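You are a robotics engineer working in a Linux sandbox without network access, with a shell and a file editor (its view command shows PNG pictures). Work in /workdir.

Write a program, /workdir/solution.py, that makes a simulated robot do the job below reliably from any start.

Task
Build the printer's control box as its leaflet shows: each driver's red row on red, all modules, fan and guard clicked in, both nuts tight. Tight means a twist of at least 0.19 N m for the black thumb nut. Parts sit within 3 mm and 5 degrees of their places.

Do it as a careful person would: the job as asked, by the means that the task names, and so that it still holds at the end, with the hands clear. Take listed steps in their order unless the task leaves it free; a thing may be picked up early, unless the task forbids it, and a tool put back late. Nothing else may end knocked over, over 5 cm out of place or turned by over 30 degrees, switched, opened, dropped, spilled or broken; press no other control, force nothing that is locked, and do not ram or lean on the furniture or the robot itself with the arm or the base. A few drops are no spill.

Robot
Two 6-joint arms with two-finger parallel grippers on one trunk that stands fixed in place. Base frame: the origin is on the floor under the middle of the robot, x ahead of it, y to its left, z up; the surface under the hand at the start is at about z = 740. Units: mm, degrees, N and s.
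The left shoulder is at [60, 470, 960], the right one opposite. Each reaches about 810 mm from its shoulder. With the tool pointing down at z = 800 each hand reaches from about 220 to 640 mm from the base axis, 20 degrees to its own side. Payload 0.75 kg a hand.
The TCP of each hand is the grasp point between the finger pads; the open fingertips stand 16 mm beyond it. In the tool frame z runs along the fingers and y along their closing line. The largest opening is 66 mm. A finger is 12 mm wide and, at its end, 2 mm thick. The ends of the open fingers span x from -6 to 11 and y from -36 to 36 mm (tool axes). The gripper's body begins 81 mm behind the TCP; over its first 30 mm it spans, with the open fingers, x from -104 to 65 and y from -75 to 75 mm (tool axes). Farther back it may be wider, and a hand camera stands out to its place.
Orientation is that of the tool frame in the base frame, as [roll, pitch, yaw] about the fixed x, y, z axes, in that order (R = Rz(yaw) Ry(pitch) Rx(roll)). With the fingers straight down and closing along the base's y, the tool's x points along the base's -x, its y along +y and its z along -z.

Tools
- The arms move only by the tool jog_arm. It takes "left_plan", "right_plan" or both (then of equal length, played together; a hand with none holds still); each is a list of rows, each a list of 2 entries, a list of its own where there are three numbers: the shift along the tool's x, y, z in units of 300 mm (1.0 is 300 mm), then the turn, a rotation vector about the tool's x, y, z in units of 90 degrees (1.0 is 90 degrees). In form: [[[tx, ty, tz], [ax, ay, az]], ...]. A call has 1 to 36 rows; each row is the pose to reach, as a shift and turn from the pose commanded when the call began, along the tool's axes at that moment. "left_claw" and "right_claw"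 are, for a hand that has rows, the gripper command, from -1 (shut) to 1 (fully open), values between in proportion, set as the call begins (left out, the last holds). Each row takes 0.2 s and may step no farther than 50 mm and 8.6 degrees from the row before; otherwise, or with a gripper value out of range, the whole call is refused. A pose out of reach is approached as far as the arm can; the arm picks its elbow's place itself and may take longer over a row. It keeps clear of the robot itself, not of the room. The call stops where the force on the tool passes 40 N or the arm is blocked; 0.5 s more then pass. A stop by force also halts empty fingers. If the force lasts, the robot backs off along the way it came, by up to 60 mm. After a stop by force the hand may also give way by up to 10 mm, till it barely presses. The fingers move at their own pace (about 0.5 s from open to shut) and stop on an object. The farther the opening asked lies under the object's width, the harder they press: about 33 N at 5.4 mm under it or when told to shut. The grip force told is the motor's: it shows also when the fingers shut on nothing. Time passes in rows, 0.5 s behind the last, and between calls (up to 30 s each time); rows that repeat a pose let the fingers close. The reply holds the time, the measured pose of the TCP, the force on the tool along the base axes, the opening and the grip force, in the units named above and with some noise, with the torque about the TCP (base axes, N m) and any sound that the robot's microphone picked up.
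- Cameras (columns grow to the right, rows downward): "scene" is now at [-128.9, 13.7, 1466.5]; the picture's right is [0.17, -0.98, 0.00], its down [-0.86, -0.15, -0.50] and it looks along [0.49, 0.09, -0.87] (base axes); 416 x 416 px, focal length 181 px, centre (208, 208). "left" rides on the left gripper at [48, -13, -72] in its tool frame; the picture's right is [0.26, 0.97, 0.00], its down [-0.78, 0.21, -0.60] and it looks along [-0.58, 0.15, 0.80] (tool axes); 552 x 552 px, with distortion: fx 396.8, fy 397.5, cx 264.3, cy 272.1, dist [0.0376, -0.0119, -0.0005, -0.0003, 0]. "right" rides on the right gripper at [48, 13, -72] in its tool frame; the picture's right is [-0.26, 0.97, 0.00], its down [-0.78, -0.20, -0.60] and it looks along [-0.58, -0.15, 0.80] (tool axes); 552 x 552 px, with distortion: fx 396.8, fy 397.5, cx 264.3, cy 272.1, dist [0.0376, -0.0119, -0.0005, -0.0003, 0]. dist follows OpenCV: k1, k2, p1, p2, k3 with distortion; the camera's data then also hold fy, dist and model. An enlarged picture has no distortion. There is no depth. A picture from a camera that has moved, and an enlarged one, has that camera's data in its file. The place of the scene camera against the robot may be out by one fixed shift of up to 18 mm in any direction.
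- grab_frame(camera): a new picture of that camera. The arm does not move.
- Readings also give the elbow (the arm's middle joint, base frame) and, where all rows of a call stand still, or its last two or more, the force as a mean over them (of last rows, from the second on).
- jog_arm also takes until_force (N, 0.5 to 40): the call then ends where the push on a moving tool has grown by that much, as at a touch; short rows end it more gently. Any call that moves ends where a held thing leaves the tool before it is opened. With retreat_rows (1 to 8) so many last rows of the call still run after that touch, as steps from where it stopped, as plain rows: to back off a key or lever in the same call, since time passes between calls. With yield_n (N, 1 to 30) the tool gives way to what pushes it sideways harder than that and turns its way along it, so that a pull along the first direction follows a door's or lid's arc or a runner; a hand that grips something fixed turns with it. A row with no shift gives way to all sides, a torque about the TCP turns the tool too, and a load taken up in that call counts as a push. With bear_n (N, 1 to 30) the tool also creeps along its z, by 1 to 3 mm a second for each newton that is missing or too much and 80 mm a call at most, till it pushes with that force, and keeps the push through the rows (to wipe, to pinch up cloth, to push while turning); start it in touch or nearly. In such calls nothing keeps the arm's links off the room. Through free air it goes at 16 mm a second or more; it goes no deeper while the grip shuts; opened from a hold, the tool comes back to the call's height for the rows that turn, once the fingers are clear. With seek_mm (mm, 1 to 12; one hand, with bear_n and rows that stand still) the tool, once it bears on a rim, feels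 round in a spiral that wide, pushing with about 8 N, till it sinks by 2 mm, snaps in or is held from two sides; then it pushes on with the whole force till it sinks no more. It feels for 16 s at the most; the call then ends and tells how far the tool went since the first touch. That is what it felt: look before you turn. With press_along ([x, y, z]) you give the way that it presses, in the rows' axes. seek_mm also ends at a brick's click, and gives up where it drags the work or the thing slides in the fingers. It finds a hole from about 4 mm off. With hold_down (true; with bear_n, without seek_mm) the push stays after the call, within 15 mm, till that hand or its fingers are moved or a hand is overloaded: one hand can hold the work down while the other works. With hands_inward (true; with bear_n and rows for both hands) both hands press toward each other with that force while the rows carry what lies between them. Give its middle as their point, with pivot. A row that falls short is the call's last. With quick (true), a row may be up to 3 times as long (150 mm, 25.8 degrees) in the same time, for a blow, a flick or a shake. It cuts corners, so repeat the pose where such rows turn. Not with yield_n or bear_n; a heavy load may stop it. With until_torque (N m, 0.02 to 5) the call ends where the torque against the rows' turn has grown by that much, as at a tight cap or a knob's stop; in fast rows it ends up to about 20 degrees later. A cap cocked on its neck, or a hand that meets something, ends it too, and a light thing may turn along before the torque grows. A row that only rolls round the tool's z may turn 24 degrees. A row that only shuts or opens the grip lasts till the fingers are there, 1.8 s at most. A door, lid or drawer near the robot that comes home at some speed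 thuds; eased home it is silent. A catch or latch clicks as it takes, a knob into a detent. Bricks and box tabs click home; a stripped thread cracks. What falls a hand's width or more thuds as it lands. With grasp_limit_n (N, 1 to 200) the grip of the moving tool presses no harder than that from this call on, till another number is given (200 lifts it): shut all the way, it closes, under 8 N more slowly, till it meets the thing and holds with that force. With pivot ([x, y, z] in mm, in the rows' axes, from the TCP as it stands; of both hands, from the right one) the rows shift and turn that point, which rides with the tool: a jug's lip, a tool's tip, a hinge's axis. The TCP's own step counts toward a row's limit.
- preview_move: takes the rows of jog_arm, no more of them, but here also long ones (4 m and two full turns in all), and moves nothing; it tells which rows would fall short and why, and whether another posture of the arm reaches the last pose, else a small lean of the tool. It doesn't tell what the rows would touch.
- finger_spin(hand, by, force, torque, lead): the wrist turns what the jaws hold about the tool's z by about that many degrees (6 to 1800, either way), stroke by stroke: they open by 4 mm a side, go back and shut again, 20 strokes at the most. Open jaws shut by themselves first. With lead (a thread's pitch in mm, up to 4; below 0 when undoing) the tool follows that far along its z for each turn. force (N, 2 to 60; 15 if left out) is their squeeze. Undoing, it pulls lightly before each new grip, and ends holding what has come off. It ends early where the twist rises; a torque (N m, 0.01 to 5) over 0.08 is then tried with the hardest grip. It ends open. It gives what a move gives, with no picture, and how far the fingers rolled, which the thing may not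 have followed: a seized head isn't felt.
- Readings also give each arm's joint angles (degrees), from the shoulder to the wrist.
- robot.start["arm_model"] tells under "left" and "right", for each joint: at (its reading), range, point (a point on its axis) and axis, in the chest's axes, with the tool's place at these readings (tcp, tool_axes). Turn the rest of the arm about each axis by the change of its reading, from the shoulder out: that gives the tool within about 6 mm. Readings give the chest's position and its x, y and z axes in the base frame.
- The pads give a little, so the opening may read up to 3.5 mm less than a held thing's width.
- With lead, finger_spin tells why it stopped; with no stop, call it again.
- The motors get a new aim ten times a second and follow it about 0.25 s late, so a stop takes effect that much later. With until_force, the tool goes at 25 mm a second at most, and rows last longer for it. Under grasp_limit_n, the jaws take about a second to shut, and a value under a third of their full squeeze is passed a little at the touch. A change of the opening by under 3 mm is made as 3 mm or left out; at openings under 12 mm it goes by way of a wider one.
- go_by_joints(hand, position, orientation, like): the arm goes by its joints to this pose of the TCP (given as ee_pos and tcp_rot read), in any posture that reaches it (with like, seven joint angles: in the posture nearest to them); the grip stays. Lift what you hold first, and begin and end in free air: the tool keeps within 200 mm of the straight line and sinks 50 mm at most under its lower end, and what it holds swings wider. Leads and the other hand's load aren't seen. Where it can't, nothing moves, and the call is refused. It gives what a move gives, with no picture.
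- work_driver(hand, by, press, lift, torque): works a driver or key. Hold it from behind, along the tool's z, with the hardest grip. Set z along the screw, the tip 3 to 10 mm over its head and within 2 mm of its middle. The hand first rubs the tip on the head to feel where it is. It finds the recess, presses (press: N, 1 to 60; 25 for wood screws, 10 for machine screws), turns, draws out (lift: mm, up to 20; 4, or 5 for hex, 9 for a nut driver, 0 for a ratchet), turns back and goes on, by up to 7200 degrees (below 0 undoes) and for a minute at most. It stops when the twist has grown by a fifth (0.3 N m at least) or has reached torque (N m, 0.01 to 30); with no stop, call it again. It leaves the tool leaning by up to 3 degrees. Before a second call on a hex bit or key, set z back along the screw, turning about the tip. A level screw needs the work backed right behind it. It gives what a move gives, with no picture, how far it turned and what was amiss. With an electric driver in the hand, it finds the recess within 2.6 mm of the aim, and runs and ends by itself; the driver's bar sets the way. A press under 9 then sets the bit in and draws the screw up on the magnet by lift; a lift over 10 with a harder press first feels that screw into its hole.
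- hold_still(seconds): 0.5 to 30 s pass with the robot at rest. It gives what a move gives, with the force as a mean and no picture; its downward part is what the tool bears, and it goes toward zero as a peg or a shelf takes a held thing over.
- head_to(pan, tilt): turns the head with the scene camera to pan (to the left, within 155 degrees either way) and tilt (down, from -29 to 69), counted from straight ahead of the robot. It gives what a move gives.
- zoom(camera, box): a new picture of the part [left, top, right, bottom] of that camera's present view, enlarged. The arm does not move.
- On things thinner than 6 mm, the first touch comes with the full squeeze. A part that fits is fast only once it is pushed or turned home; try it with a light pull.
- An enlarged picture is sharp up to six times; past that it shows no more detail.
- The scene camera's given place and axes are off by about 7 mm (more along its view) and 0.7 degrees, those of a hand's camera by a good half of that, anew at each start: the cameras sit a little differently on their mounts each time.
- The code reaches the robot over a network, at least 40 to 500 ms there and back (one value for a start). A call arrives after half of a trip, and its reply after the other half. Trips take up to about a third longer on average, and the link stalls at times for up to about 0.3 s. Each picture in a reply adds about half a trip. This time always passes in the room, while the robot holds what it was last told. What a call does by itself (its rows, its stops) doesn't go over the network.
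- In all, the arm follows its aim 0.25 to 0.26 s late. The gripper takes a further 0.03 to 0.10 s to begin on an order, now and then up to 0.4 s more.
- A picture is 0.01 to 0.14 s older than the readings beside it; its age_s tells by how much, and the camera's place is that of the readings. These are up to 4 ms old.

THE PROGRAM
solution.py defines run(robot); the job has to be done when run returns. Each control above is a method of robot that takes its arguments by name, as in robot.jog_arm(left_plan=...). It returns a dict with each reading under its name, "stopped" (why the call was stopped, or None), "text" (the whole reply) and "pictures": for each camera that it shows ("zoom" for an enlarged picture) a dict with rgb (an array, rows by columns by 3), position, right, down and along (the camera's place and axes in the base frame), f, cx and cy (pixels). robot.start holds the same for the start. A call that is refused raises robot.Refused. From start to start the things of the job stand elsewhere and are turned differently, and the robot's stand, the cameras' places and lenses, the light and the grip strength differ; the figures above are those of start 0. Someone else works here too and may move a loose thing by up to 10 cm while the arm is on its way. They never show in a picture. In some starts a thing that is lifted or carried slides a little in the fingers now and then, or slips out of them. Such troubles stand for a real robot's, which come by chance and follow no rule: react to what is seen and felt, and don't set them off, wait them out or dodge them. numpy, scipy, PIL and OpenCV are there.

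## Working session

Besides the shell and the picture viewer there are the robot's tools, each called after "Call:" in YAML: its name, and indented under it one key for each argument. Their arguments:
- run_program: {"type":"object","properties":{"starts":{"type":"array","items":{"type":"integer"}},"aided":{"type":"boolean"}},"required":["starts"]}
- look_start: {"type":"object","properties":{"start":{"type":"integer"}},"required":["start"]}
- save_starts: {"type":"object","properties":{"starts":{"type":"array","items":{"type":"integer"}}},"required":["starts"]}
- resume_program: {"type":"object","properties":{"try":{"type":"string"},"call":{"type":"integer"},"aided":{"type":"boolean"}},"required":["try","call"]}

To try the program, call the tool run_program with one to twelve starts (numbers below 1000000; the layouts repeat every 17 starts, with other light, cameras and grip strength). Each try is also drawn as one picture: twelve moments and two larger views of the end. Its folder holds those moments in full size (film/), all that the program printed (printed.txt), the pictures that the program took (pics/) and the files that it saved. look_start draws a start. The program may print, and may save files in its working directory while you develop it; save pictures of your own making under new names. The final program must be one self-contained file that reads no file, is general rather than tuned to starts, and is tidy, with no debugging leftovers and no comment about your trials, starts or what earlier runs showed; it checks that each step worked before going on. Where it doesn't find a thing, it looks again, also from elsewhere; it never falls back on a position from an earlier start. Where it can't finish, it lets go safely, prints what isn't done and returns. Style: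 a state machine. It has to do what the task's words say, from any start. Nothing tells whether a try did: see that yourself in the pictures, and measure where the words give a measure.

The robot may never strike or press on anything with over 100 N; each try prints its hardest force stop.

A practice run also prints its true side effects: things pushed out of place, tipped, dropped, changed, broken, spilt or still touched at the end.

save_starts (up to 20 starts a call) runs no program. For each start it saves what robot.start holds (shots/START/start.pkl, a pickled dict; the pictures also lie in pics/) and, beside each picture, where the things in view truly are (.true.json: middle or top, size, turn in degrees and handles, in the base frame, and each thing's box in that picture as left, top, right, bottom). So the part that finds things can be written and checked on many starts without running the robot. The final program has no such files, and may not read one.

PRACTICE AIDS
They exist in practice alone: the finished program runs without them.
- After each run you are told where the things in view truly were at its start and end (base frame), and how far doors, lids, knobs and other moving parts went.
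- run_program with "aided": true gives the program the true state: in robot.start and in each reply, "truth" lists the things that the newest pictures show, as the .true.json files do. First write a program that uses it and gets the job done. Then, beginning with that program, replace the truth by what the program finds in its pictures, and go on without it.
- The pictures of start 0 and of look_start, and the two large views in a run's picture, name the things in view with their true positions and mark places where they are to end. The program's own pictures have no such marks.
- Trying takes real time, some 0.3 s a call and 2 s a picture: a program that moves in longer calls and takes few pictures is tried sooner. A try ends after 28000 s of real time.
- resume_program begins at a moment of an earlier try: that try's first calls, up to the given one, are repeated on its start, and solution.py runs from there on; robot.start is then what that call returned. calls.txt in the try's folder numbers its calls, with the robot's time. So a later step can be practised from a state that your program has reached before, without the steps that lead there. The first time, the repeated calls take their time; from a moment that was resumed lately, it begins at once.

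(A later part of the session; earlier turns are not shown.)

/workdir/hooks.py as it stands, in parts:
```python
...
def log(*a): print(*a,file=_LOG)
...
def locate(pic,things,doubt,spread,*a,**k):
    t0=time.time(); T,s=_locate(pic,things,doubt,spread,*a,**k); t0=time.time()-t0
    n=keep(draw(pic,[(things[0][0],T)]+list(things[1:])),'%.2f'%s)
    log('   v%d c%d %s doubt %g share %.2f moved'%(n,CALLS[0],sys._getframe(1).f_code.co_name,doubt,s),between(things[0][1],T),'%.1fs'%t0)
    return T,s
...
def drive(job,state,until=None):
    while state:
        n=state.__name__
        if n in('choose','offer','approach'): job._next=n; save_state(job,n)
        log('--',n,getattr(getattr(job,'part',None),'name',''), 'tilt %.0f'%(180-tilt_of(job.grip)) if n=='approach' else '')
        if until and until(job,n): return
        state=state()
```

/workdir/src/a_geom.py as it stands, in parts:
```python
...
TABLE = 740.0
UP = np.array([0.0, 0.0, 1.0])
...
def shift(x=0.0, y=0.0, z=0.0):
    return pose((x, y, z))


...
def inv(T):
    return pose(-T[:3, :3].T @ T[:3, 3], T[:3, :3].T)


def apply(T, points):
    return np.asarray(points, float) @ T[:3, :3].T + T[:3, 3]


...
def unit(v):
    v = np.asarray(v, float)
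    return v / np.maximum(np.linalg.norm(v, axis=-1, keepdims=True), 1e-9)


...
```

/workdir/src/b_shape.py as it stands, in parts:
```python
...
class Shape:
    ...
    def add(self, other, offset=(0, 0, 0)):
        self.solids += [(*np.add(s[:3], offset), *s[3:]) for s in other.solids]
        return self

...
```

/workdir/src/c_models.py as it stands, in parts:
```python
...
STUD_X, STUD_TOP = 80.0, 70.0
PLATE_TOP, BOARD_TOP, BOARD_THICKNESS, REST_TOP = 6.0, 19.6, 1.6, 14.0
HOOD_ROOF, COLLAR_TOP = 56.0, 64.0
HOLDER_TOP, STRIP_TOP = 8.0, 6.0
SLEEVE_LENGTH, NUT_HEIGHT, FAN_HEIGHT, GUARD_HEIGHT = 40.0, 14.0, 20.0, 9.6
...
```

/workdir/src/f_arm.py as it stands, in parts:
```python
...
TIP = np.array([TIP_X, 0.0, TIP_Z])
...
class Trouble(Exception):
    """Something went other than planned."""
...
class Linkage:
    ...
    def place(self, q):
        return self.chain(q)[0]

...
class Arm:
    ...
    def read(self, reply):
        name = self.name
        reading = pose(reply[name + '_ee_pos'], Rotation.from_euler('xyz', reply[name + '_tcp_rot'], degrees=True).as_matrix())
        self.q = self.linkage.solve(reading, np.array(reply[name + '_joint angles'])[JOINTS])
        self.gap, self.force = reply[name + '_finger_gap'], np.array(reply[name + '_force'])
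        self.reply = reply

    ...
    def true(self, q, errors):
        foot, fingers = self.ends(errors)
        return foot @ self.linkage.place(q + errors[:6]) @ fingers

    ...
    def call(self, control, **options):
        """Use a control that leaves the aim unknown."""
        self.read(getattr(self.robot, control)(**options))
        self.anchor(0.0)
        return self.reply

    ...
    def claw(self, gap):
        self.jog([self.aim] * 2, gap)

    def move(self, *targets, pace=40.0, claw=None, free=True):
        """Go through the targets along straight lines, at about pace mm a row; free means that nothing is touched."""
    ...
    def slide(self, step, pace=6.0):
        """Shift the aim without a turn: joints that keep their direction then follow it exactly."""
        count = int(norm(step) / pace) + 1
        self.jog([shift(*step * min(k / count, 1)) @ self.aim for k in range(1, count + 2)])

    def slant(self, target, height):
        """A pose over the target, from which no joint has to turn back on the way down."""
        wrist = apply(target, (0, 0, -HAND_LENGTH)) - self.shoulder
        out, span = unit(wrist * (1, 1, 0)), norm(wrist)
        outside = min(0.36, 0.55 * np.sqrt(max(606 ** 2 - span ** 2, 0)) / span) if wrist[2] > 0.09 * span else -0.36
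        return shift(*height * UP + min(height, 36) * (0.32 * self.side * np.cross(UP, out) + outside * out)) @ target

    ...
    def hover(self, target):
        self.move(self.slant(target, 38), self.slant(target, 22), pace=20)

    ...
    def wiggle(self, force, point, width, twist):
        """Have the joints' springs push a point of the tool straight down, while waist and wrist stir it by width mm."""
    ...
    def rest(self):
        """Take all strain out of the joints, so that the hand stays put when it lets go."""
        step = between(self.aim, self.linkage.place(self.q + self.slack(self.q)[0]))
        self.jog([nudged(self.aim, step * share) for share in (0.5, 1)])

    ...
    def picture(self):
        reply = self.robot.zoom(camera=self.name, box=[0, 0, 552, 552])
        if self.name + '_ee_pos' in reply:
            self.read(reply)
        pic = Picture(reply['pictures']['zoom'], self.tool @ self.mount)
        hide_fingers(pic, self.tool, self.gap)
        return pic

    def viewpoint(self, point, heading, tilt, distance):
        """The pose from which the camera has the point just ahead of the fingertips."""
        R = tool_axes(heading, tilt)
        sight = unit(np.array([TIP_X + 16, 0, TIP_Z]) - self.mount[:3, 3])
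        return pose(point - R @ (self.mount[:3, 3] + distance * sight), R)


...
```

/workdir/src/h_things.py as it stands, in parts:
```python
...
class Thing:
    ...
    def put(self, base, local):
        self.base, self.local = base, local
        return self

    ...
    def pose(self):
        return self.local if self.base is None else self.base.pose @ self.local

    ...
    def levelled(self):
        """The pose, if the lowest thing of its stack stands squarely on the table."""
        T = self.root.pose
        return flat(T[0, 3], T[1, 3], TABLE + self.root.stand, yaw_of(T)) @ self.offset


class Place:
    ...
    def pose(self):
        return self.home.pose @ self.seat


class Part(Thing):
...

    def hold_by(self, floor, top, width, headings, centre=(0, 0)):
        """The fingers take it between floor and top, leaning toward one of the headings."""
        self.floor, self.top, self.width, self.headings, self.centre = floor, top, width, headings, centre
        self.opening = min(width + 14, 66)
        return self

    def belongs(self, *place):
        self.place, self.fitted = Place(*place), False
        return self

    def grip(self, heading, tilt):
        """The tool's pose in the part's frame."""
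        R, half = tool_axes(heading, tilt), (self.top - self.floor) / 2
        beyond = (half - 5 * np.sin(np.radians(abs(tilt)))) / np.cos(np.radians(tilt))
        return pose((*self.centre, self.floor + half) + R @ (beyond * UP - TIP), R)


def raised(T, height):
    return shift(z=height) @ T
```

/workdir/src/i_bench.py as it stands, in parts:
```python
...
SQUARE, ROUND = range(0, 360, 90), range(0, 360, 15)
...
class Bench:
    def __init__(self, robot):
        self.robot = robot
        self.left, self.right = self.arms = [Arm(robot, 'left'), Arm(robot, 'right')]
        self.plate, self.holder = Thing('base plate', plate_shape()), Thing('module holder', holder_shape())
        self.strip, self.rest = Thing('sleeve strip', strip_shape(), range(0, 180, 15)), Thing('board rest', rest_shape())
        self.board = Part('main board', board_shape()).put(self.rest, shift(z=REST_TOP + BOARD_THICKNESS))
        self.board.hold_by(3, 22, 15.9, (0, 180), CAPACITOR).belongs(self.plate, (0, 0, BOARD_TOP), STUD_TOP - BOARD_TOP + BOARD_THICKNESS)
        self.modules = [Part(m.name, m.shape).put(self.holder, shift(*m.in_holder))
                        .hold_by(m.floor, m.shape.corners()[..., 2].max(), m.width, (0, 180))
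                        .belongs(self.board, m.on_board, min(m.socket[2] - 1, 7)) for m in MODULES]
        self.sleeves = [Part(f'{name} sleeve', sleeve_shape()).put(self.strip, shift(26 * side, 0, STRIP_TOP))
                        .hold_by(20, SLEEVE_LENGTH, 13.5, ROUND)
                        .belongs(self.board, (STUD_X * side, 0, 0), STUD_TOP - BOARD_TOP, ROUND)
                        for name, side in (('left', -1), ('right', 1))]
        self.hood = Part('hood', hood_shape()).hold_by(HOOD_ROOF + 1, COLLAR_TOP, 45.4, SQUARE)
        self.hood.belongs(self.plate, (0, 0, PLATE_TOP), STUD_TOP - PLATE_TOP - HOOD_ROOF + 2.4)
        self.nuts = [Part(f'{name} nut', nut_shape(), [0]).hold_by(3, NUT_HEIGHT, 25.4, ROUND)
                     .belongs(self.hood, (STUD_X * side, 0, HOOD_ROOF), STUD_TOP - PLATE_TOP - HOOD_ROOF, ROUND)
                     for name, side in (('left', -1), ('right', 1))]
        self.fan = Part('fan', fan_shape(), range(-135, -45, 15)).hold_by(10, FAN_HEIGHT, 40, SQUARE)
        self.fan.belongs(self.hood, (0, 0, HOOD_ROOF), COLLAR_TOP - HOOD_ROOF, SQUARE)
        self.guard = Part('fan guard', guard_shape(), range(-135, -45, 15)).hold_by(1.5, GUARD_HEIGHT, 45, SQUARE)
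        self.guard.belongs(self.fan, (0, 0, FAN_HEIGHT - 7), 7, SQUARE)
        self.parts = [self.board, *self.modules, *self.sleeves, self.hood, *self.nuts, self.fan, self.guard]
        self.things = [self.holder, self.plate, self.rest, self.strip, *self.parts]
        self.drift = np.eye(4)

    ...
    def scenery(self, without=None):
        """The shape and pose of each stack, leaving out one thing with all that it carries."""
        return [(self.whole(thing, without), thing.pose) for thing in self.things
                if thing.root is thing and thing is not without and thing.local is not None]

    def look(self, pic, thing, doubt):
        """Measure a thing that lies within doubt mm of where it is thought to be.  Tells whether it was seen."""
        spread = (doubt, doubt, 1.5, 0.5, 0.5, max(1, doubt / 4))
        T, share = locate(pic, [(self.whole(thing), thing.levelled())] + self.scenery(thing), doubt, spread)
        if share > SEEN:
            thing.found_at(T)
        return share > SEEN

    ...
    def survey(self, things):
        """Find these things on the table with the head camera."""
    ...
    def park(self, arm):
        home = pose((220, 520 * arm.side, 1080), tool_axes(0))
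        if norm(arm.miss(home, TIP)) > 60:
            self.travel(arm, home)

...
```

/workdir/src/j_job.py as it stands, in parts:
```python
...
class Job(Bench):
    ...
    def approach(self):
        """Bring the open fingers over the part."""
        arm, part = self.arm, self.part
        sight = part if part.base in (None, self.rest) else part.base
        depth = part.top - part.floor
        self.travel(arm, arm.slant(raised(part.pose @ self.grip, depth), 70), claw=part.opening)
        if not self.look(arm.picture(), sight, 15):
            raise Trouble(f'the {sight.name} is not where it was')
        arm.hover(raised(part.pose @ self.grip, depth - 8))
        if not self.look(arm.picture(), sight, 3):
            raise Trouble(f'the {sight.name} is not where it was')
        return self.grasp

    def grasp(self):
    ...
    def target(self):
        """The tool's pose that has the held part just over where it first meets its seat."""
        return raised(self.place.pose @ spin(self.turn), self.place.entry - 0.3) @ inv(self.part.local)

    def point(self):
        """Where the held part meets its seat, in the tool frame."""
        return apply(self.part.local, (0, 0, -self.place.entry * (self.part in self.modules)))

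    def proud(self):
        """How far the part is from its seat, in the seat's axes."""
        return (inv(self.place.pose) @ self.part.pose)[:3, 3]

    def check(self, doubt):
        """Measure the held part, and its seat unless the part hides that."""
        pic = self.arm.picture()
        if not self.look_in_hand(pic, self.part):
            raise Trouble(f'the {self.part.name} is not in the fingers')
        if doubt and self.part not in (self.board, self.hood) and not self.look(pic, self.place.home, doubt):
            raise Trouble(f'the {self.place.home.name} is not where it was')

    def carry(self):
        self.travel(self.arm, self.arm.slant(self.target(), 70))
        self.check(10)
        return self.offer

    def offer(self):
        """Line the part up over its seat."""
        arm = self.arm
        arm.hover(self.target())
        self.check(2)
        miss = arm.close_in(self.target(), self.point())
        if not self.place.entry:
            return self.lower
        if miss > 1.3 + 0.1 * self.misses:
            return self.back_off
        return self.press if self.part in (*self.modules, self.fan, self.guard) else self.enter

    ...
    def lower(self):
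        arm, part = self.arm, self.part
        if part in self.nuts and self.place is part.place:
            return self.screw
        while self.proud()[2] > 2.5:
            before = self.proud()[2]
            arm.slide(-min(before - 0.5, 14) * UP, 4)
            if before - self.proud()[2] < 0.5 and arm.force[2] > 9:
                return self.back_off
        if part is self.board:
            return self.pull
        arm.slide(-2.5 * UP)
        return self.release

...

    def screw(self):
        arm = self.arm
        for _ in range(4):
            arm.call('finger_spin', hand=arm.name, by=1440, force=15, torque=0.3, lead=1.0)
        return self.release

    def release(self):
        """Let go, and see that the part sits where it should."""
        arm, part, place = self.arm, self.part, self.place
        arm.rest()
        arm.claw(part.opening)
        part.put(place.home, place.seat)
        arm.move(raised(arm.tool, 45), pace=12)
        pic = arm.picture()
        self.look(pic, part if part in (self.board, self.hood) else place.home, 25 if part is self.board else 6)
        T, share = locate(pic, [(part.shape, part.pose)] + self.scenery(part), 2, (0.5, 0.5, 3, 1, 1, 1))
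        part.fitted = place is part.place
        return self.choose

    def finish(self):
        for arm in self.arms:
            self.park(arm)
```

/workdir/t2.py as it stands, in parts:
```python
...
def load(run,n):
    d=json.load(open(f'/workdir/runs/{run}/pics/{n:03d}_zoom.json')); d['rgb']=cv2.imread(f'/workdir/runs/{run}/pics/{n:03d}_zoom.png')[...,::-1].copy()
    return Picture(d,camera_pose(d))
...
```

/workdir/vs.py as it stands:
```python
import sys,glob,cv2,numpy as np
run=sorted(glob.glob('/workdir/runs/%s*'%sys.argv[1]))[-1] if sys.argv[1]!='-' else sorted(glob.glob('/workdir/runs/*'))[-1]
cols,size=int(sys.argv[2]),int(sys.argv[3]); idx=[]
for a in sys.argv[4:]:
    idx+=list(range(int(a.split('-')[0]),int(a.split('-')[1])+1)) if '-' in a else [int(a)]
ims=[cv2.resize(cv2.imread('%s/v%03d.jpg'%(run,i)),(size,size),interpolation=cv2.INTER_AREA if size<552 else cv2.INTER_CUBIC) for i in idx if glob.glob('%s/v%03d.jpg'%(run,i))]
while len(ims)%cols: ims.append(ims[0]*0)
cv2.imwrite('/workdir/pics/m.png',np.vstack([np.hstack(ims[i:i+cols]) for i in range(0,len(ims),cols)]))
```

Call:
resume_program:
  try: "037_start4"
  call: 332

```text
start 4: the program crashed; ended at 876 s after 177 calls; force stops 0; side effects: cb sleeve2 is still touched; picture: runs/044_start4/film.png
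truly, at the start (base frame, mm): steel base plate middle [455.0, 71.0, 775.0], turned -95.0 degrees; main board middle [421.0, 303.0, 766.0], turned -89.0 degrees; vented hood middle [665.0, 334.0, 772.0], turned -72.0 degrees; motor driver middle [518.0, -133.0, 761.0], turned -100.0 degrees; motor driver middle [512.0, -172.0, 761.0], turned -100.0 degrees; motor driver middle [505.0, -212.0, 761.0], turned -100.0 degrees; motor driver middle [498.0, -251.0, 761.0], turned -100.0 degrees; motor driver middle [453.0, -243.0, 761.0], turned -100.0 degrees; radio module middle [473.0, -125.0, 757.0], turned -100.0 degrees; heat sink middle [466.0, -164.0, 758.0], turned -100.0 degrees; heater relay middle [459.0, -204.0, 759.0], turned -100.0 degrees; terminal block middle [428.0, -117.0, 759.0], turned -100.0 degrees; terminal block middle [421.0, -156.0, 759.0], turned -100.0 degrees; red blade fuse middle [414.0, -196.0, 760.0], turned -100.0 degrees; yellow blade fuse middle [407.0, -235.0, 760.0], turned -100.0 degrees; cooling fan middle [639.0, 115.0, 750.0], turned -114.0 degrees
truly, at the end (base frame, mm): steel base plate middle [310.0, 52.0, 775.0], turned -92.0 degrees; main board middle [310.0, 51.0, 770.0], turned -91.0 degrees; vented hood middle [665.0, 334.0, 772.0], turned -72.0 degrees; spacer sleeve middle [326.0, 137.0, 902.0], turned 147.0 degrees; radio module middle [311.0, 93.0, 770.0], turned -91.0 degrees; heat sink middle [310.0, 51.0, 771.0], turned -90.0 degrees; heater relay middle [309.0, 9.0, 772.0], turned -91.0 degrees; terminal block middle [269.0, 114.0, 772.0], turned -91.0 degrees; terminal block middle [268.0, 82.0, 772.0], turned -90.0 degrees; board rest middle [421.0, 302.0, 747.0], turned -89.0 degrees; module holder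 middle [462.0, -182.0, 748.0], turned -99.0 degrees; folded yellow t-shirt middle [382.0, 785.0, 771.0], turned -89.0 degrees
Traceback (most recent call last):
  File "solution.py", line 1530, in run
    drive(job,getattr(job,job._next),globals().get('UNTIL'))
    ~~~~~^^^^^^^^^^^^^^^^^^^^^^^^^^^^^^^^^^^^^^^^^^^^^^^^^^^
  File "solution.py", line 1524, in drive
    state=state()
  File "solution.py", line 1358, in carry
    self.check(10)
    ~~~~~~~~~~^^^^
  File "solution.py", line 1354, in check
    raise Trouble(f'the {self.place.home.name} is not where it was')
<run_path>.Trouble: the main board is not where it was
```

```bash
cd /workdir && ./S | cut -c1-700
```

```text
heat sink tilt 6 | c350 m[-0.2 0.4 0.0] w[0.2 -0.1 0.2] w[-0.2 0.2 0.3] w[-0.6 0.4 0.1] <heard: snap> w[-0.2 0.3 -1.0] => 0.8 [0.0 0.0 -0.0 0.2 -0.4 1.0]
radio module tilt 18 | c377 m[-0.3 -0.3 -1.1] w[-0.2 0.4 4.6] w[0.0 0.4 2.8] <heard: snap> w[0.8 0.3 0.1] => 0.7 [0.0 -0.5 0.1 0.4 -0 0.9]
yellow fuse tilt 0 | c403 m[0.1 -0.6 -0.6] w[0.2 -0.3 5.3] w[0.9 -0.7 3.2] w[0.7 -0.4 2.5] <heard: snap> w[1.5 -0.4 -0.6] => 0.8 [-0.0 -0.0 -0.0 0.2 0.1 0.2]
red fuse tilt 0 | c430 m[-0.2 -0.9 -0.3] BACK c438 m[0.0 0.7 -1.2] w[0.1 0.1 5.2] w[-0.5 0.1 4.2] <heard: snap> w[-0.7 -0.2 0.9] => 0.8 [-0.1 0.0 1.0 -0.0 -0.3 0.3]
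left terminal block tilt 18 | c464 m[-0.6 0.0 0.2] w[0.7 -1.0 0.0] w[0.3 -0.7 -0.3] <heard: snap> w[0.3 -0.9 -1.5] => 0.6 [-0.1 -0.1 0.4 0.8 0.0 0.1]
right terminal block tilt 9 | c490 m[-0.2 0.5 -0.4] w[-0.3 -0.2 0.3] <heard: snap> w[-1 -0.0 -0.5] => 0.7 [0.1 0.1 -0.4 -0.2 -0.4 0.4]
left sleeve tilt 33 |
```

```bash
cd /workdir && ./L | sed -n '/approach left sleeve/,$p' | cut -c1-130; n=$(ls runs/044_start4/v*.jpg | wc -l); python vs.py - 3 400 $((n-6))-$((n-1)); grep "== state" runs/044_start4/log.txt | tail -2
```

```text
-- approach left sleeve tilt 33
 c498 r move err [-0.36 -0.73 -1.07 -0.07 0.15 0.23] F[-16 -11 1] gap 26.9/0
 v60 c499 look doubt 15 share 0.92 moved [-0.28 -1.06 0.07 0.05 0.01 1.19] 0.1s
 c500 r move err [0.08 -0.93 -0.64 0.07 -0.05 -0.32] F[-14 -9 3] gap 26.9/0
 v61 c501 look doubt 3 share 0.77 moved [-0.31 -0.22 0.44 -0.27 0.3 -0.3] 0.3s
-- grasp left sleeve 
 c502 r slide [1.02 6.92 -9.94] F[-15 -10 4] gap 26.9/0
 c503 r slide [0.36 1.76 -12.85] F[-12 -9 3] gap 26.9/0
 c504 r slide [1.11 2.24 -10.12] F[-16 -12 6] gap 26.9/0
 c505 r claw 0 F[-16 -13 3] gap 12.0/33
 c506 r move err [-0.4 0.31 -1.38 -0.34 0.39 0.17] F[6 4 -6] gap 12.0/33
 v62 c507 look_in_hand doubt 2 share 0.91 moved [-0.9 0.27 0.5 -0.49 -0.01 0.66] 0.3s
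-- carry left sleeve 
 c508 r move err [0.4 1.32 1.19 0.18 -0.79 0.2] F[-9 -18 -2] gap 11.7/33
 v63 c509 look_in_hand doubt 2 share 0.89 moved [-0.89 0.27 0.27 -0.39 -0.5 0.52] 0.3s
 v64 c509 look doubt 10 share 0.00 moved [0 0 0 0 0 0] 0.0s
== state choose at call 497
== state approach at call 497
```

View /workdir/pics/m.png

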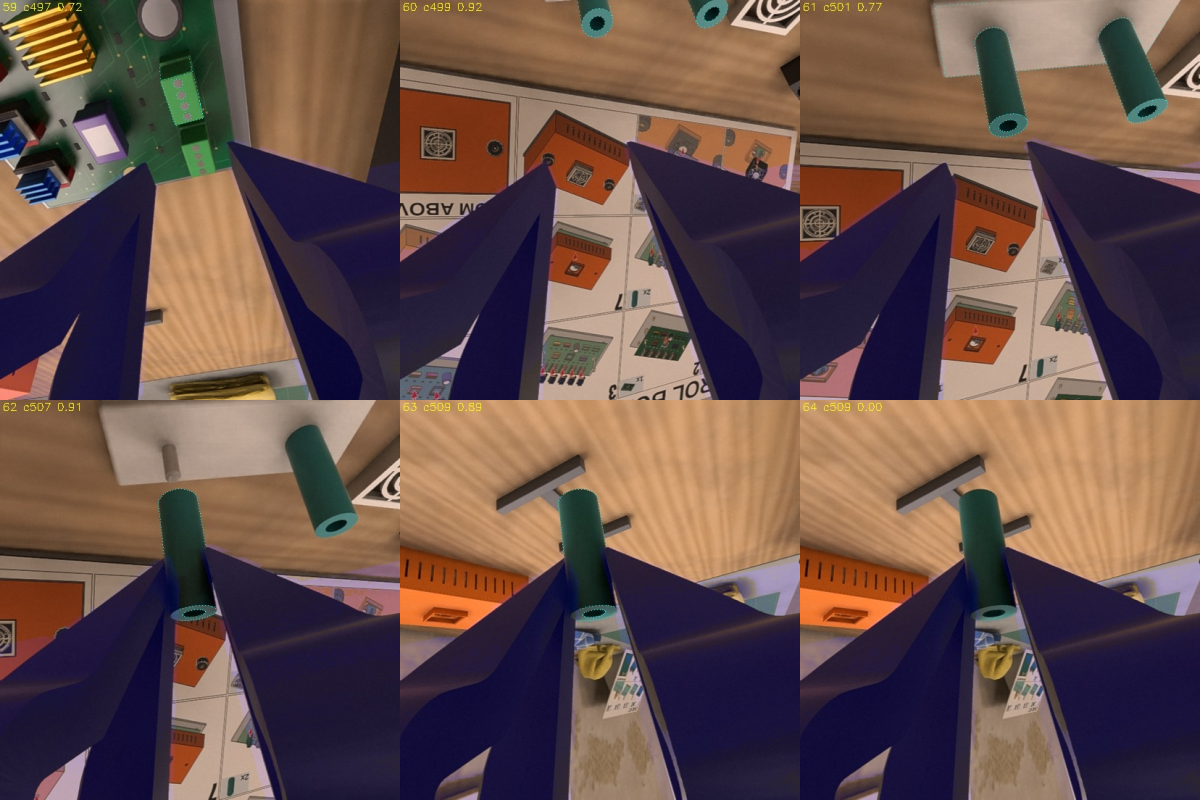

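```bash
cd /workdir && cat > sub.py <<'E'
def sub(p,a,b):
    p='/workdir/'+p; s=open(p).read(); assert s.count(a)==1,(p,s.count(a),a); open(p,'w').write(s.replace(a,b))
def cut(p,a,b,new):
    p='/workdir/'+p; s=open(p).read(); i=s.index(a); k=s.index(b,i) if b else len(s); open(p,'w').write(s[:i]+new+s[k:])
E
python - <<'E'
from sub import *
sub('src/f_arm.py','''    def viewpoint(self''','''    def vantage(self, target, point):
        """A pose well over the target, drawn back till the camera has the point in view."""
        T = self.slant(target, 70)
        back = unit(T[:3, 0] * (1, 1, 0))
        return shift(*back * max(apply(inv(T), point)[0] - 10, 0) / (back @ T[:3, 0])) @ T

    def viewpoint(self''')
sub('src/j_job.py',"arm.slant(raised(part.pose @ self.grip, depth), 70), claw","arm.vantage(raised(part.pose @ self.grip, depth), part.pose[:3, 3]), claw")
sub('src/j_job.py',"self.arm.slant(self.target(), 70))","self.arm.vantage(self.target(), (self.place.pose + self.place.home.pose)[:3, 3] / 2))")
sub('src/j_job.py',"if doubt and self.part not in (self.board, self.hood) and not","if doubt and self.part not in (self.board, self.hood) and apply(inv(self.arm.tool), self.place.pose[:3, 3])[0] < 35 and not")
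E
./B 044 497
```

```text
(no output)
```

Call:
resume_program:
  try: "044_start4"
  call: 497

```text
start 4: the program crashed; ended at 1028 s after 96 calls; force stops 0; side effects: none; picture: runs/045_start4/film.png
truly, at the start (base frame, mm): steel base plate middle [455.0, 71.0, 775.0], turned -95.0 degrees; main board middle [421.0, 303.0, 766.0], turned -89.0 degrees; vented hood middle [665.0, 334.0, 772.0], turned -72.0 degrees; motor driver middle [518.0, -133.0, 761.0], turned -100.0 degrees; motor driver middle [512.0, -172.0, 761.0], turned -100.0 degrees; motor driver middle [505.0, -212.0, 761.0], turned -100.0 degrees; motor driver middle [498.0, -251.0, 761.0], turned -100.0 degrees; motor driver middle [453.0, -243.0, 761.0], turned -100.0 degrees; radio module middle [473.0, -125.0, 757.0], turned -100.0 degrees; heat sink middle [466.0, -164.0, 758.0], turned -100.0 degrees; heater relay middle [459.0, -204.0, 759.0], turned -100.0 degrees; terminal block middle [428.0, -117.0, 759.0], turned -100.0 degrees; terminal block middle [421.0, -156.0, 759.0], turned -100.0 degrees; red blade fuse middle [414.0, -196.0, 760.0], turned -100.0 degrees; yellow blade fuse middle [407.0, -235.0, 760.0], turned -100.0 degrees; cooling fan middle [639.0, 115.0, 750.0], turned -114.0 degrees
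truly, at the end (base frame, mm): steel base plate middle [310.0, 52.0, 775.0], turned -92.0 degrees; main board middle [310.0, 51.0, 770.0], turned -91.0 degrees; vented hood middle [309.0, 52.0, 780.0], turned -92.0 degrees; cooling fan middle [639.0, 115.0, 750.0], turned -114.0 degrees; fan guard middle [597.0, 30.0, 745.0], turned -88.0 degrees; black thumb nut middle [596.0, -166.0, 747.0], turned 109.0 degrees; black thumb nut middle [607.0, -279.0, 747.0], turned 63.0 degrees; module holder middle [462.0, -182.0, 748.0], turned -99.0 degrees; peg strip middle [602.0, -63.0, 750.0], turned -72.0 degrees; poppy pane middle [537.0, -430.0, 792.0], turned -90.0 degrees; poppy pane middle [506.0, -430.0, 792.0], turned -90.0 degrees; panel rack middle [485.0, -430.0, 750.0], turned -90.0 degrees; poppy pane middle [470.0, -430.0, 792.0], turned -90.0 degrees; poppy pane middle [434.0, -430.0, 792.0], turned -90.0 degrees; control box leaflet middle [800.0, -20.0, 873.0], turned -94.0 degrees; lantern base middle [485.0, -590.0, 760.0], turned -90.0 degrees
Traceback (most recent call last):
  File "solution.py", line 1536, in run
    drive(job,getattr(job,job._next),globals().get('UNTIL'))
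    ~~~~~^^^^^^^^^^^^^^^^^^^^^^^^^^^^^^^^^^^^^^^^^^^^^^^^^^^
  File "solution.py", line 1530, in drive
    state=state()
  File "solution.py", line 1323, in approach
    raise Trouble(f'the {sight.name} is not where it was')
<run_path>.Trouble: the left nut is not where it was
```

```bash
cd /workdir && ./L | cut -c1-150 | tail -70
```

```text
 c547 r wiggle 3.5 proud [-0.04 -1.08 45.24] F[-4 -6 1] gap 11.7/33
 v15 c548 look_in_hand doubt 2 share 0.69 moved [-0.59 -0.05 -0.92 0.15 -1.13 -0.25] 0.4s
 v16 c548 look_in_hand doubt 8 share 0.69 moved [0.04 0.04 -0.17 0.04 -0.35 -0.13] 0.5s
-- lower right sleeve 
 c549 r slide [-0 -0 -14] proud [-0.47 -1.08 32.09] F[-0 0 6] gap 11.7/33
 c550 r slide [-0 -0 -14] proud [-1.43 -1.96 18.41] F[-1 1 5] gap 11.7/33
 <551 jog_arm> right hand out of reach, approached as far as the arm can: row 4 (row 4: the arm can't take that pose from this posture; short by 5.0 m
 c551 r slide [-0 -0 -14] proud [-1.39 -2.14 8.95] F[-1 1 4] gap 11.7/33
 c552 r slide [-0 -0 -8.45] proud [-0.53 -2.38 0.48] F[-1 -1 5] gap 11.7/33
 c553 r slide [-0 -0 -2.5] proud [-1 -1.85 -0.63] F[-1 -2 6] gap 11.7/33
-- release right sleeve 
 c554 r rest proud [-0.57 -1.99 -0.4] F[0 0 -7] gap 11.7/33
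 c555 r claw 27.5 proud [-0.73 -2.41 -0.2] F[-1 -1 -5] gap 27.6/0
 c556 r move err [2.69 1.22 4.2 -0.76 0.4 -0.4] F[1 0 -8] gap 27.6/0
 v17 c557 look doubt 6 share 0.59 moved [-0.14 -0.44 1.41 -0.25 -0.46 -0.05] 0.5s
 v18 c557 release doubt 2 share 0.74 moved [-0.97 0.61 -0.51 0.91 -0.19 0.01] 0.4s
== state choose at call 557
-- choose right sleeve 
 c558 r move err [-0.5 -1.24 -2.9 0.59 -0.09 0.21] F[-5 3 -8] gap 27.6/0
-- preview hood 
 c559 l move err [-1.8 -0.27 -0.4 0.04 0.4 0.1] F[-5 13 -1] gap 66.0/0
 v19 c560 look doubt 10 share 0.72 moved [0.27 3.92 2.05 -0.31 0.04 0.43] 0.4s
== state approach at call 560
-- approach hood tilt 18
 c561 l move err [0.58 -0.89 3.12 0.02 -0.08 -0.04] F[-18 5 -1] gap 58.9/0
 v20 c562 look doubt 15 share 0.77 moved [-6.64 1.59 -2.37 0.02 0.24 0.68] 0.5s
 c563 l move err [1.77 -1.11 2.49 0.15 0.03 0.01] F[-18 5 2] gap 58.9/0
 v21 c564 look doubt 3 share 0.61 moved [0.21 -0.23 -2.5 0.04 0.2 -0.08] 0.4s
-- grasp hood 
 c565 l slide [1.87 -4.41 -13.62] F[-18 5 2] gap 58.9/0
 c566 l slide [0.41 -3.37 -7.44] F[-13 4 3] gap 58.9/0
 c567 l slide [0.42 -1.51 -4.44] F[-17 6 3] gap 58.9/0
 c568 l claw 0 F[-21 7 2] gap 46.5/33
 c569 l move err [-1.05 0.07 -3.84 -0.04 0.11 -0.2] F[10 -3 -8] gap 46.5/33
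 v22 c570 look_in_hand doubt 2 share 0.54 moved [-1.5 -0.05 0.5 0.31 -0.01 0.24] 0.6s
-- carry hood 
 c571 l move err [-0.29 -0.08 -0.98 0.4 -0.16 0.19] F[-0 0 2] gap 46.5/33
 v23 c572 look_in_hand doubt 2 share 0.48 moved [-0.02 0.24 0.04 -0.45 -0.06 -0.25] 0.7s
== state offer at call 572
-- offer hood 
 c573 l move err [-0.6 -0.83 0.16 -0.14 -0.09 -0.15] proud [5.53 9.18 32.24] F[1 -2 4] gap 46.5/34
 v24 c574 look_in_hand doubt 2 share 0.51 moved [0.09 0.16 -0.05 -0.36 0 -0.25] 0.7s
 c575 l slide [-3.77 3.1 -11.21] proud [2.3 5.62 21.47] F[1 -2 4] gap 46.5/33
 c576 l slide [-2.99 1.02 -6.38] proud [1.29 2.48 14.33] F[1 -2 3] gap 46.5/33
 c577 l slide [-1.25 0.67 -2.43] proud [0.12 1.28 11.65] F[2 -2 3] gap 46.5/34
 c578 l slide [-0.84 -0.13 -1.55] proud [0.85 0.26 10.58] F[2 -2 3] gap 46.5/33
 c578 l close_in miss [-0.26 0.8 -0.48] askew [-0.26 -0.09 -0.22] proud [0.85 0.26 10.58] F[2 -2 3] gap 46.5/33
-- enter hood 
 c579 l slide [-0 -0 -1] proud [0.66 0.04 9.27] F[2 -2 4] gap 46.5/33
 c580 l wiggle 3.5 proud [-1.12 -1.04 5.35] F[-2 1 3] gap 46.5/33
 v25 c581 look_in_hand doubt 2 share 0.52 moved [0.01 0.14 0.16 -0.34 -0.01 -0.24] 0.7s
-- lower hood 
 c582 l slide [-0 -0 -4.68] proud [0.6 -0.72 2.89] F[1 -2 3] gap 46.5/33
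 c583 l slide [-0 -0 -2.39] proud [0.51 -1.11 0.5] F[-0 -0 3] gap 46.5/34
 c584 l slide [-0 -0 -2.5] proud [0.28 -0.93 0.02] F[-2 4 6] gap 46.5/33
-- release hood 
 c585 l rest proud [-0.16 -0.97 0.23] F[-2 5 -3] gap 46.5/33
 c586 l claw 59.4 proud [1.87 -0 0.63] F[2 -7 -1] gap 59.3/0
 c587 l move err [-0.31 -0.41 0.68 -0.24 0.02 -0.26] F[1 1 -7] gap 59.3/0
 v26 c588 look doubt 6 share 0.64 moved [-0.05 0.75 1.77 -0.06 -0.13 -0.5] 0.5s
 v27 c588 release doubt 2 share 0.64 moved [-0.04 -0.03 0.04 -0.02 0.01 -0.01] 0.0s
== state choose at call 588
-- choose hood 
 c589 l move err [-0.59 0.17 1.09 -0.11 -0.25 -0.06] F[-5 -3 -7] gap 59.3/0
== state approach at call 589
-- approach left nut tilt 12
 c590 r move err [1.42 -0.91 -0.76 -0.17 -0.22 0.14] F[2 0 5] gap 39.8/0
 v28 c591 look doubt 15 share 0.61 moved [0.88 1.03 -1.96 -0.18 0.15 -0] 0.5s
 c592 r move err [-0.94 -0.67 0.09 0.09 0.26 -0.15] F[-16 -7 3] gap 39.8/0
 v29 c593 look doubt 3 share 0.02 moved [-0.08 0.26 0.04 -0.01 -0.01 0] 0.3s
```

```bash
cd /workdir && ./S | cut -c1-400; ./L | grep -E "out of reach|strip|state" | cut -c1-400; python vs.py - 3 400 26 28 29
```

```text
left sleeve tilt 33 | c515 m[-0.1 0.1 1.9] w[0.5 0.2 42.2] => 0.8 [0.4 0.4 -0.3 -0.0 -0.2 0]
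right sleeve tilt 39 | c545 m[-0.1 -0.1 -0.1] w[-0.0 -1.0 45.2] => 0.7 [-0.9 0.6 -0.5 0.9 -0.1 0.0]
hood tilt 18 | c578 m[-0.2 0.8 -0.4] w[-1.1 -1.0 5.3] => 0.6 [-0.0 -0.0 0.0 -0.0 0.0 -0.0]
left nut tilt 12 |
== state approach at call 497
== state offer at call 509
== state choose at call 527
== state approach at call 527
== state offer at call 539
 <551 jog_arm> right hand out of reach, approached as far as the arm can: row 4 (row 4: the arm can't take that pose from this posture; short by 5.0 mm and 0.0 degrees)
== state choose at call 557
== state approach at call 560
== state offer at call 572
== state choose at call 588
== state approach at call 589
```

View /workdir/pics/m.png

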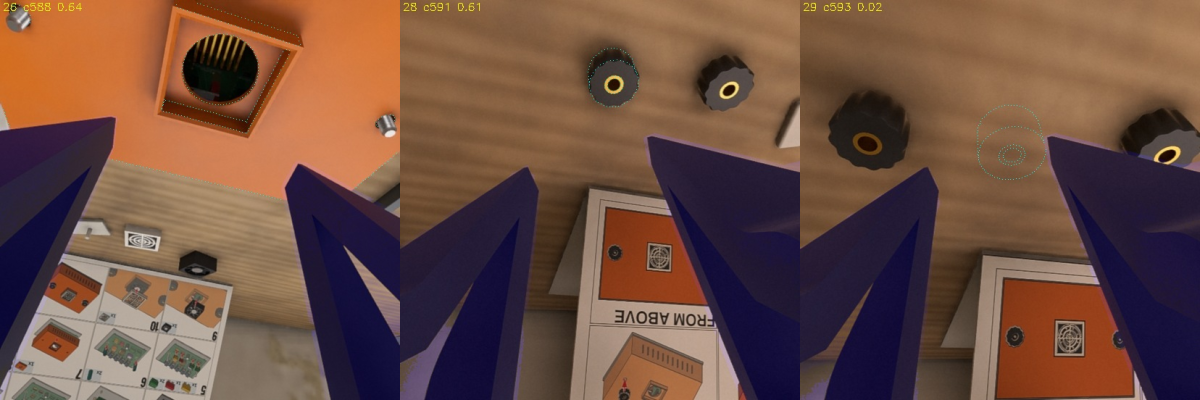

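```bash
cd /workdir && python - <<'E'
import json,glob
f=sorted(glob.glob('shots/4/pics/*scene*.true.json'))[0]
d=json.load(open(f))
seen=set()
for t in (d if isinstance(d,list) else d.get('things',d)):
    if t['name'] in seen: continue
    seen.add(t['name'])
    if any(k in t['name'] for k in ('sleeve','hood','nut','fan','plate','board','strip')): print({k:v for k,v in t.items() if k!='box'})
E
ls runs/045_start4 runs/045_start4/film | head -60 | tr '\n' ' '
```

```text
{'name': 'steel base plate', 'centre': [455.0, 71.0, 775.0], 'size': [204.0, 148.0, 70.0], 'yaw': -95.0, 'tilt': 0, 'foot_top_z': [740.0, 810.0]}
{'name': 'main board', 'centre': [421.0, 303.0, 766.0], 'size': [180.0, 124.0, 24.0], 'yaw': -89.0, 'tilt': 0, 'foot_top_z': [754.0, 778.0]}
{'name': 'vented hood', 'centre': [665.0, 334.0, 772.0], 'size': [200.0, 144.0, 64.0], 'yaw': -72.0, 'tilt': 0, 'foot_top_z': [740.0, 804.0]}
{'name': 'cooling fan', 'centre': [639.0, 115.0, 750.0], 'size': [40.0, 40.0, 20.0], 'yaw': -114.0, 'tilt': 0, 'foot_top_z': [740.0, 760.0]}
runs/045_start4: calls.txt film film.png log.txt pics printed.txt solution.py state_497.pkl state_509.pkl state_527.pkl state_539.pkl state_557.pkl state_560.pkl state_572.pkl state_588.pkl state_589.pkl v000.jpg v001.jpg v002.jpg v003.jpg v004.jpg v005.jpg v006.jpg v007.jpg v008.jpg v009.jpg v010.jpg v011.jpg v012.jpg v013.jpg v014.jpg v015.jpg v016.jpg v017.jpg v018.jpg v019.jpg v020.jpg v021.jpg v022.jpg v023.jpg v024.jpg v025.jpg v026.jpg v027.jpg v028.jpg v029.jpg  runs/045_start4/film: 00_543s.png 01_573s.png 02_605s.png 03_671s.png 04_708s.png 05_746s.png 06_786s.png 07_829s.png 08_875s.png 09_973s.png 10_1025s.png 
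```

View /workdir/runs/045_start4/film.png

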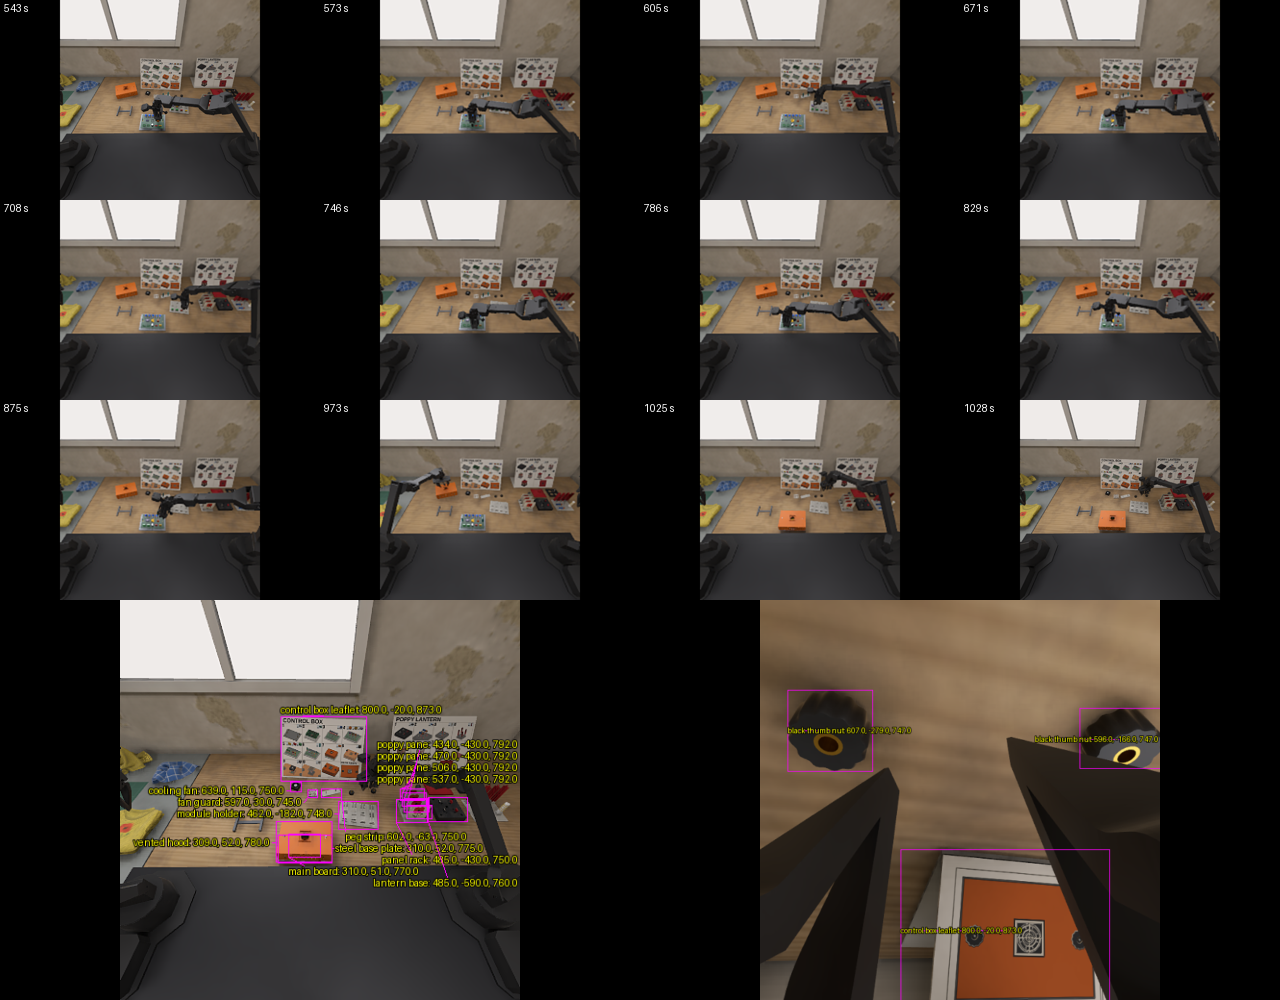

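```bash
cd /workdir && python - <<'E'
import json,glob
seen={}
for f in glob.glob('shots/*/pics/*.true.json')+glob.glob('runs/*/pics/*.true.json'):
    d=json.load(open(f))
    for t in (d if isinstance(d,list) else d.get('things',d)):
        seen.setdefault(t['name'],t)
for n,t in seen.items():
    if any(k in n for k in ('sleeve','nut','guard','strip','driver','relay','sink','radio','fuse','terminal','holder','rest')): print(n,t['size'],t.get('foot_top_z'),{k:v for k,v in t.items() if k not in('box','name','centre','size','yaw','tilt','foot_top_z')})
E
./L | sed -n '/approach left sleeve/,/approach right sl/p' | grep -E "slide \[-0 -0|release|rest" | cut -c1-100
```

```text
spacer sleeve [14.0, 14.0, 40.0] [746.0, 786.0] {}
motor driver [18.0, 22.0, 22.0] [750.0, 772.0] {}
radio module [25.0, 16.0, 17.0] [749.0, 766.0] {}
heat sink [22.0, 22.0, 17.0] [750.0, 767.0] {}
heater relay [19.0, 16.0, 21.0] [749.0, 770.0] {}
terminal block [21.0, 13.0, 21.0] [749.0, 770.0] {}
yellow blade fuse [19.0, 5.0, 19.0] [750.0, 769.0] {}
fan guard [45.0, 45.0, 10.0] [740.0, 749.0] {}
black thumb nut [26.0, 26.0, 14.0] [740.0, 754.0] {}
module holder [168.0, 132.0, 17.0] [740.0, 757.0] {}
red blade fuse [19.0, 5.0, 19.0] [750.0, 769.0] {}
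 c516 r slide [-0 -0 -1] proud [0.11 0.2 47.28] F[4 7 3] gap 12.0/33
 c519 r slide [-0 -0 -14] proud [-0.1 0.41 30.37] F[-3 -7 4] gap 11.7/33
 c520 r slide [-0 -0 -14] proud [-0.74 0.3 17.65] F[3 3 6] gap 11.7/33
 c521 r slide [-0 -0 -14] proud [-1.1 0.38 4.75] F[3 5 6] gap 11.7/33
 c522 r slide [-0 -0 -4.25] proud [-0.84 0.47 0.64] F[-0 -2 5] gap 11.7/33
 c523 r slide [-0 -0 -2.5] proud [-0.92 0.45 -0.16] F[-1 -4 8] gap 11.7/33
-- release left sleeve 
 c524 r rest proud [-1.37 0.74 0.05] F[2 3 -2] gap 11.7/33
 v8 c527 release doubt 2 share 0.82 moved [0.42 0.45 -0.33 -0.01 -0.25 0] 0.4s
```

```bash
cd /workdir && python - <<'E'
from sub import *
sub('src/h_things.py','''headings, centre=(0, 0)):
        """The fingers take it between floor and top, leaning toward one of the headings."""
        self.floor, self.top, self.width, self.headings, self.centre = floor, top, width, headings, centre
''','''headings, centre=(0, 0), tip=TIP):
        """The fingers take it between floor and top, leaning toward one of the headings."""
        self.floor, self.top, self.width, self.headings, self.centre, self.tip = floor, top, width, headings, centre, tip
''')
sub('src/h_things.py','(beyond * UP - TIP)','(beyond * UP - self.tip)')
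sub('src/i_bench.py','25.4, ROUND)','25.4, ROUND, tip=TIP * UP)')
sub('src/i_bench.py','self.hood.belongs(self.plate, (0, 0, PLATE_TOP), STUD_TOP - PLATE_TOP - HOOD_ROOF + 2.4)','self.hood.belongs(self.plate, (0, 0, HOOD_FOOT), STUD_TOP - BOARD_TOP - SLEEVE_LENGTH)')
sub('src/i_bench.py','STUD_TOP - PLATE_TOP - HOOD_ROOF, ROUND','STUD_TOP - HOOD_FOOT - HOOD_ROOF, ROUND')
sub('src/c_models.py','HOOD_ROOF, COLLAR_TOP = 56.0, 64.0','HOOD_FOOT, HOOD_ROOF, COLLAR_TOP = 8.0, 56.0, 64.0')
sub('src/j_job.py','''        if not self.look(arm.picture(), sight, 15):
            raise Trouble(f'the {sight.name} is not where it was')
        arm.hover(raised(part.pose @ self.grip, depth - 8))
        if not self.look(arm.picture(), sight, 3):
            raise Trouble(f'the {sight.name} is not where it was')
        return self.grasp
''','''        self.missing = sight
        if not self.look(arm.picture(), sight, 15):
            return self.search
        arm.hover(raised(part.pose @ self.grip, depth - 8))
        return self.grasp if self.look(arm.picture(), sight, 3) else self.search

    def search(self):
        """Look again, with the head camera, for what is not where it was."""
        for arm in self.arms:
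            self.park(arm)
        self.survey([self.missing])
        return self.choose
''')
sub('src/j_job.py','''        return self.press if self.part in''','''        if self.part in self.nuts:
            return self.screw
        return self.press if self.part in''')
sub('src/j_job.py','''        if part in self.nuts and self.place is part.place:
            return self.screw
''','')
cut('src/j_job.py','    def screw(','    def finish(','''    def screw(self):
        arm = self.arm
        arm.slide(-1.0 * UP)
        arm.wiggle(4, self.point(), 1.1, 0.4)
        arm.wiggle(6, self.point(), 1.1, 0.4)
        for _ in range(8):
            arm.call('finger_spin', hand=arm.name, by=360 if _ < 2 else 720, force=15, torque=0.3, lead=1.0)
            log('   spin', self.proud(), arm.force, arm.reply[arm.name + '_torque'], arm.q)
            pic = arm.picture()
            locate(pic, [(self.part.shape, raised(self.place.pose, max(self.proud()[2], 0)))] + self.scenery(self.part), 2, (0.5, 0.5, 3, 1, 1, 1))
            if 'tight' in arm.reply['text']:
                break
        return self.release

    def release(self):
        """Let go, and see that the part sits where it should."""
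        arm, part, place = self.arm, self.part, self.place
        arm.rest()
        arm.claw(part.opening)
        if place is not part.place:
            part.put(None, part.pose)
            part.stand = (place.home.levelled() @ place.seat)[2, 3] - TABLE
            arm.move(raised(arm.tool, 45), pace=12)
            return self.choose
        part.put(place.home, place.seat)
        arm.move(raised(arm.tool, 45), pace=12)
        pic = arm.picture()
        self.look(pic, part if part in (self.board, self.hood) else place.home, 25 if part is self.board else 6)
        T, share = locate(pic, [(part.shape, part.pose)] + self.scenery(part), 2, (0.5, 0.5, 3, 1, 1, 1))
        part.fitted = True
        return self.choose

''')
sub('hooks.py',"if n in('choose','offer','approach')","if n in('choose','offer','approach','screw')")
sub('hooks.py',"[:400])","[:700])")
E
cat > /tmp/p.py <<'E'
def PATCH(j):
    for p in j.parts: p.tip=TIP*UP if p in j.nuts else TIP
    j.hood.place.seat[2,3]=8
    for n in j.nuts: n.place.entry=6
UNTIL=lambda j,n: j.nuts[0].fitted
E
./B 045 588 "$(cat /tmp/p.py)"
```

```text
(no output)
```

Call:
resume_program:
  try: "045_start4"
  call: 588

```text
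start 4: the program ran to its end; ended at 1587 s after 79 calls; force stops 0; side effects: none; picture: runs/046_start4/film.png
truly, at the start (base frame, mm): steel base plate middle [455.0, 71.0, 775.0], turned -95.0 degrees; main board middle [421.0, 303.0, 766.0], turned -89.0 degrees; vented hood middle [665.0, 334.0, 772.0], turned -72.0 degrees; motor driver middle [518.0, -133.0, 761.0], turned -100.0 degrees; motor driver middle [512.0, -172.0, 761.0], turned -100.0 degrees; motor driver middle [505.0, -212.0, 761.0], turned -100.0 degrees; motor driver middle [498.0, -251.0, 761.0], turned -100.0 degrees; motor driver middle [453.0, -243.0, 761.0], turned -100.0 degrees; radio module middle [473.0, -125.0, 757.0], turned -100.0 degrees; heat sink middle [466.0, -164.0, 758.0], turned -100.0 degrees; heater relay middle [459.0, -204.0, 759.0], turned -100.0 degrees; terminal block middle [428.0, -117.0, 759.0], turned -100.0 degrees; terminal block middle [421.0, -156.0, 759.0], turned -100.0 degrees; red blade fuse middle [414.0, -196.0, 760.0], turned -100.0 degrees; yellow blade fuse middle [407.0, -235.0, 760.0], turned -100.0 degrees; cooling fan middle [639.0, 115.0, 750.0], turned -114.0 degrees
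truly, at the end (base frame, mm): steel base plate middle [311.0, 52.0, 775.0], turned -92.0 degrees; main board middle [311.0, 51.0, 770.0], turned -92.0 degrees; vented hood middle [311.0, 51.0, 780.0], turned -93.0 degrees; heat sink middle [311.0, 51.0, 771.0], turned -90.0 degrees; heater relay middle [310.0, 9.0, 772.0], turned -91.0 degrees; cooling fan middle [639.0, 115.0, 750.0], turned -114.0 degrees; fan guard middle [597.0, 30.0, 745.0], turned -88.0 degrees; black thumb nut middle [314.0, 132.0, 812.0], turned -69.0 degrees; board rest middle [421.0, 302.0, 747.0], turned -89.0 degrees; module holder middle [462.0, -182.0, 748.0], turned -99.0 degrees; peg strip middle [602.0, -63.0, 750.0], turned -72.0 degrees; poppy pane middle [434.0, -430.0, 792.0], turned -90.0 degrees; poppy pane middle [470.0, -430.0, 792.0], turned -90.0 degrees; poppy pane middle [506.0, -430.0, 792.0], turned -90.0 degrees; lantern base middle [485.0, -590.0, 760.0], turned -90.0 degrees; panel rack middle [485.0, -430.0, 750.0], turned -90.0 degrees
```

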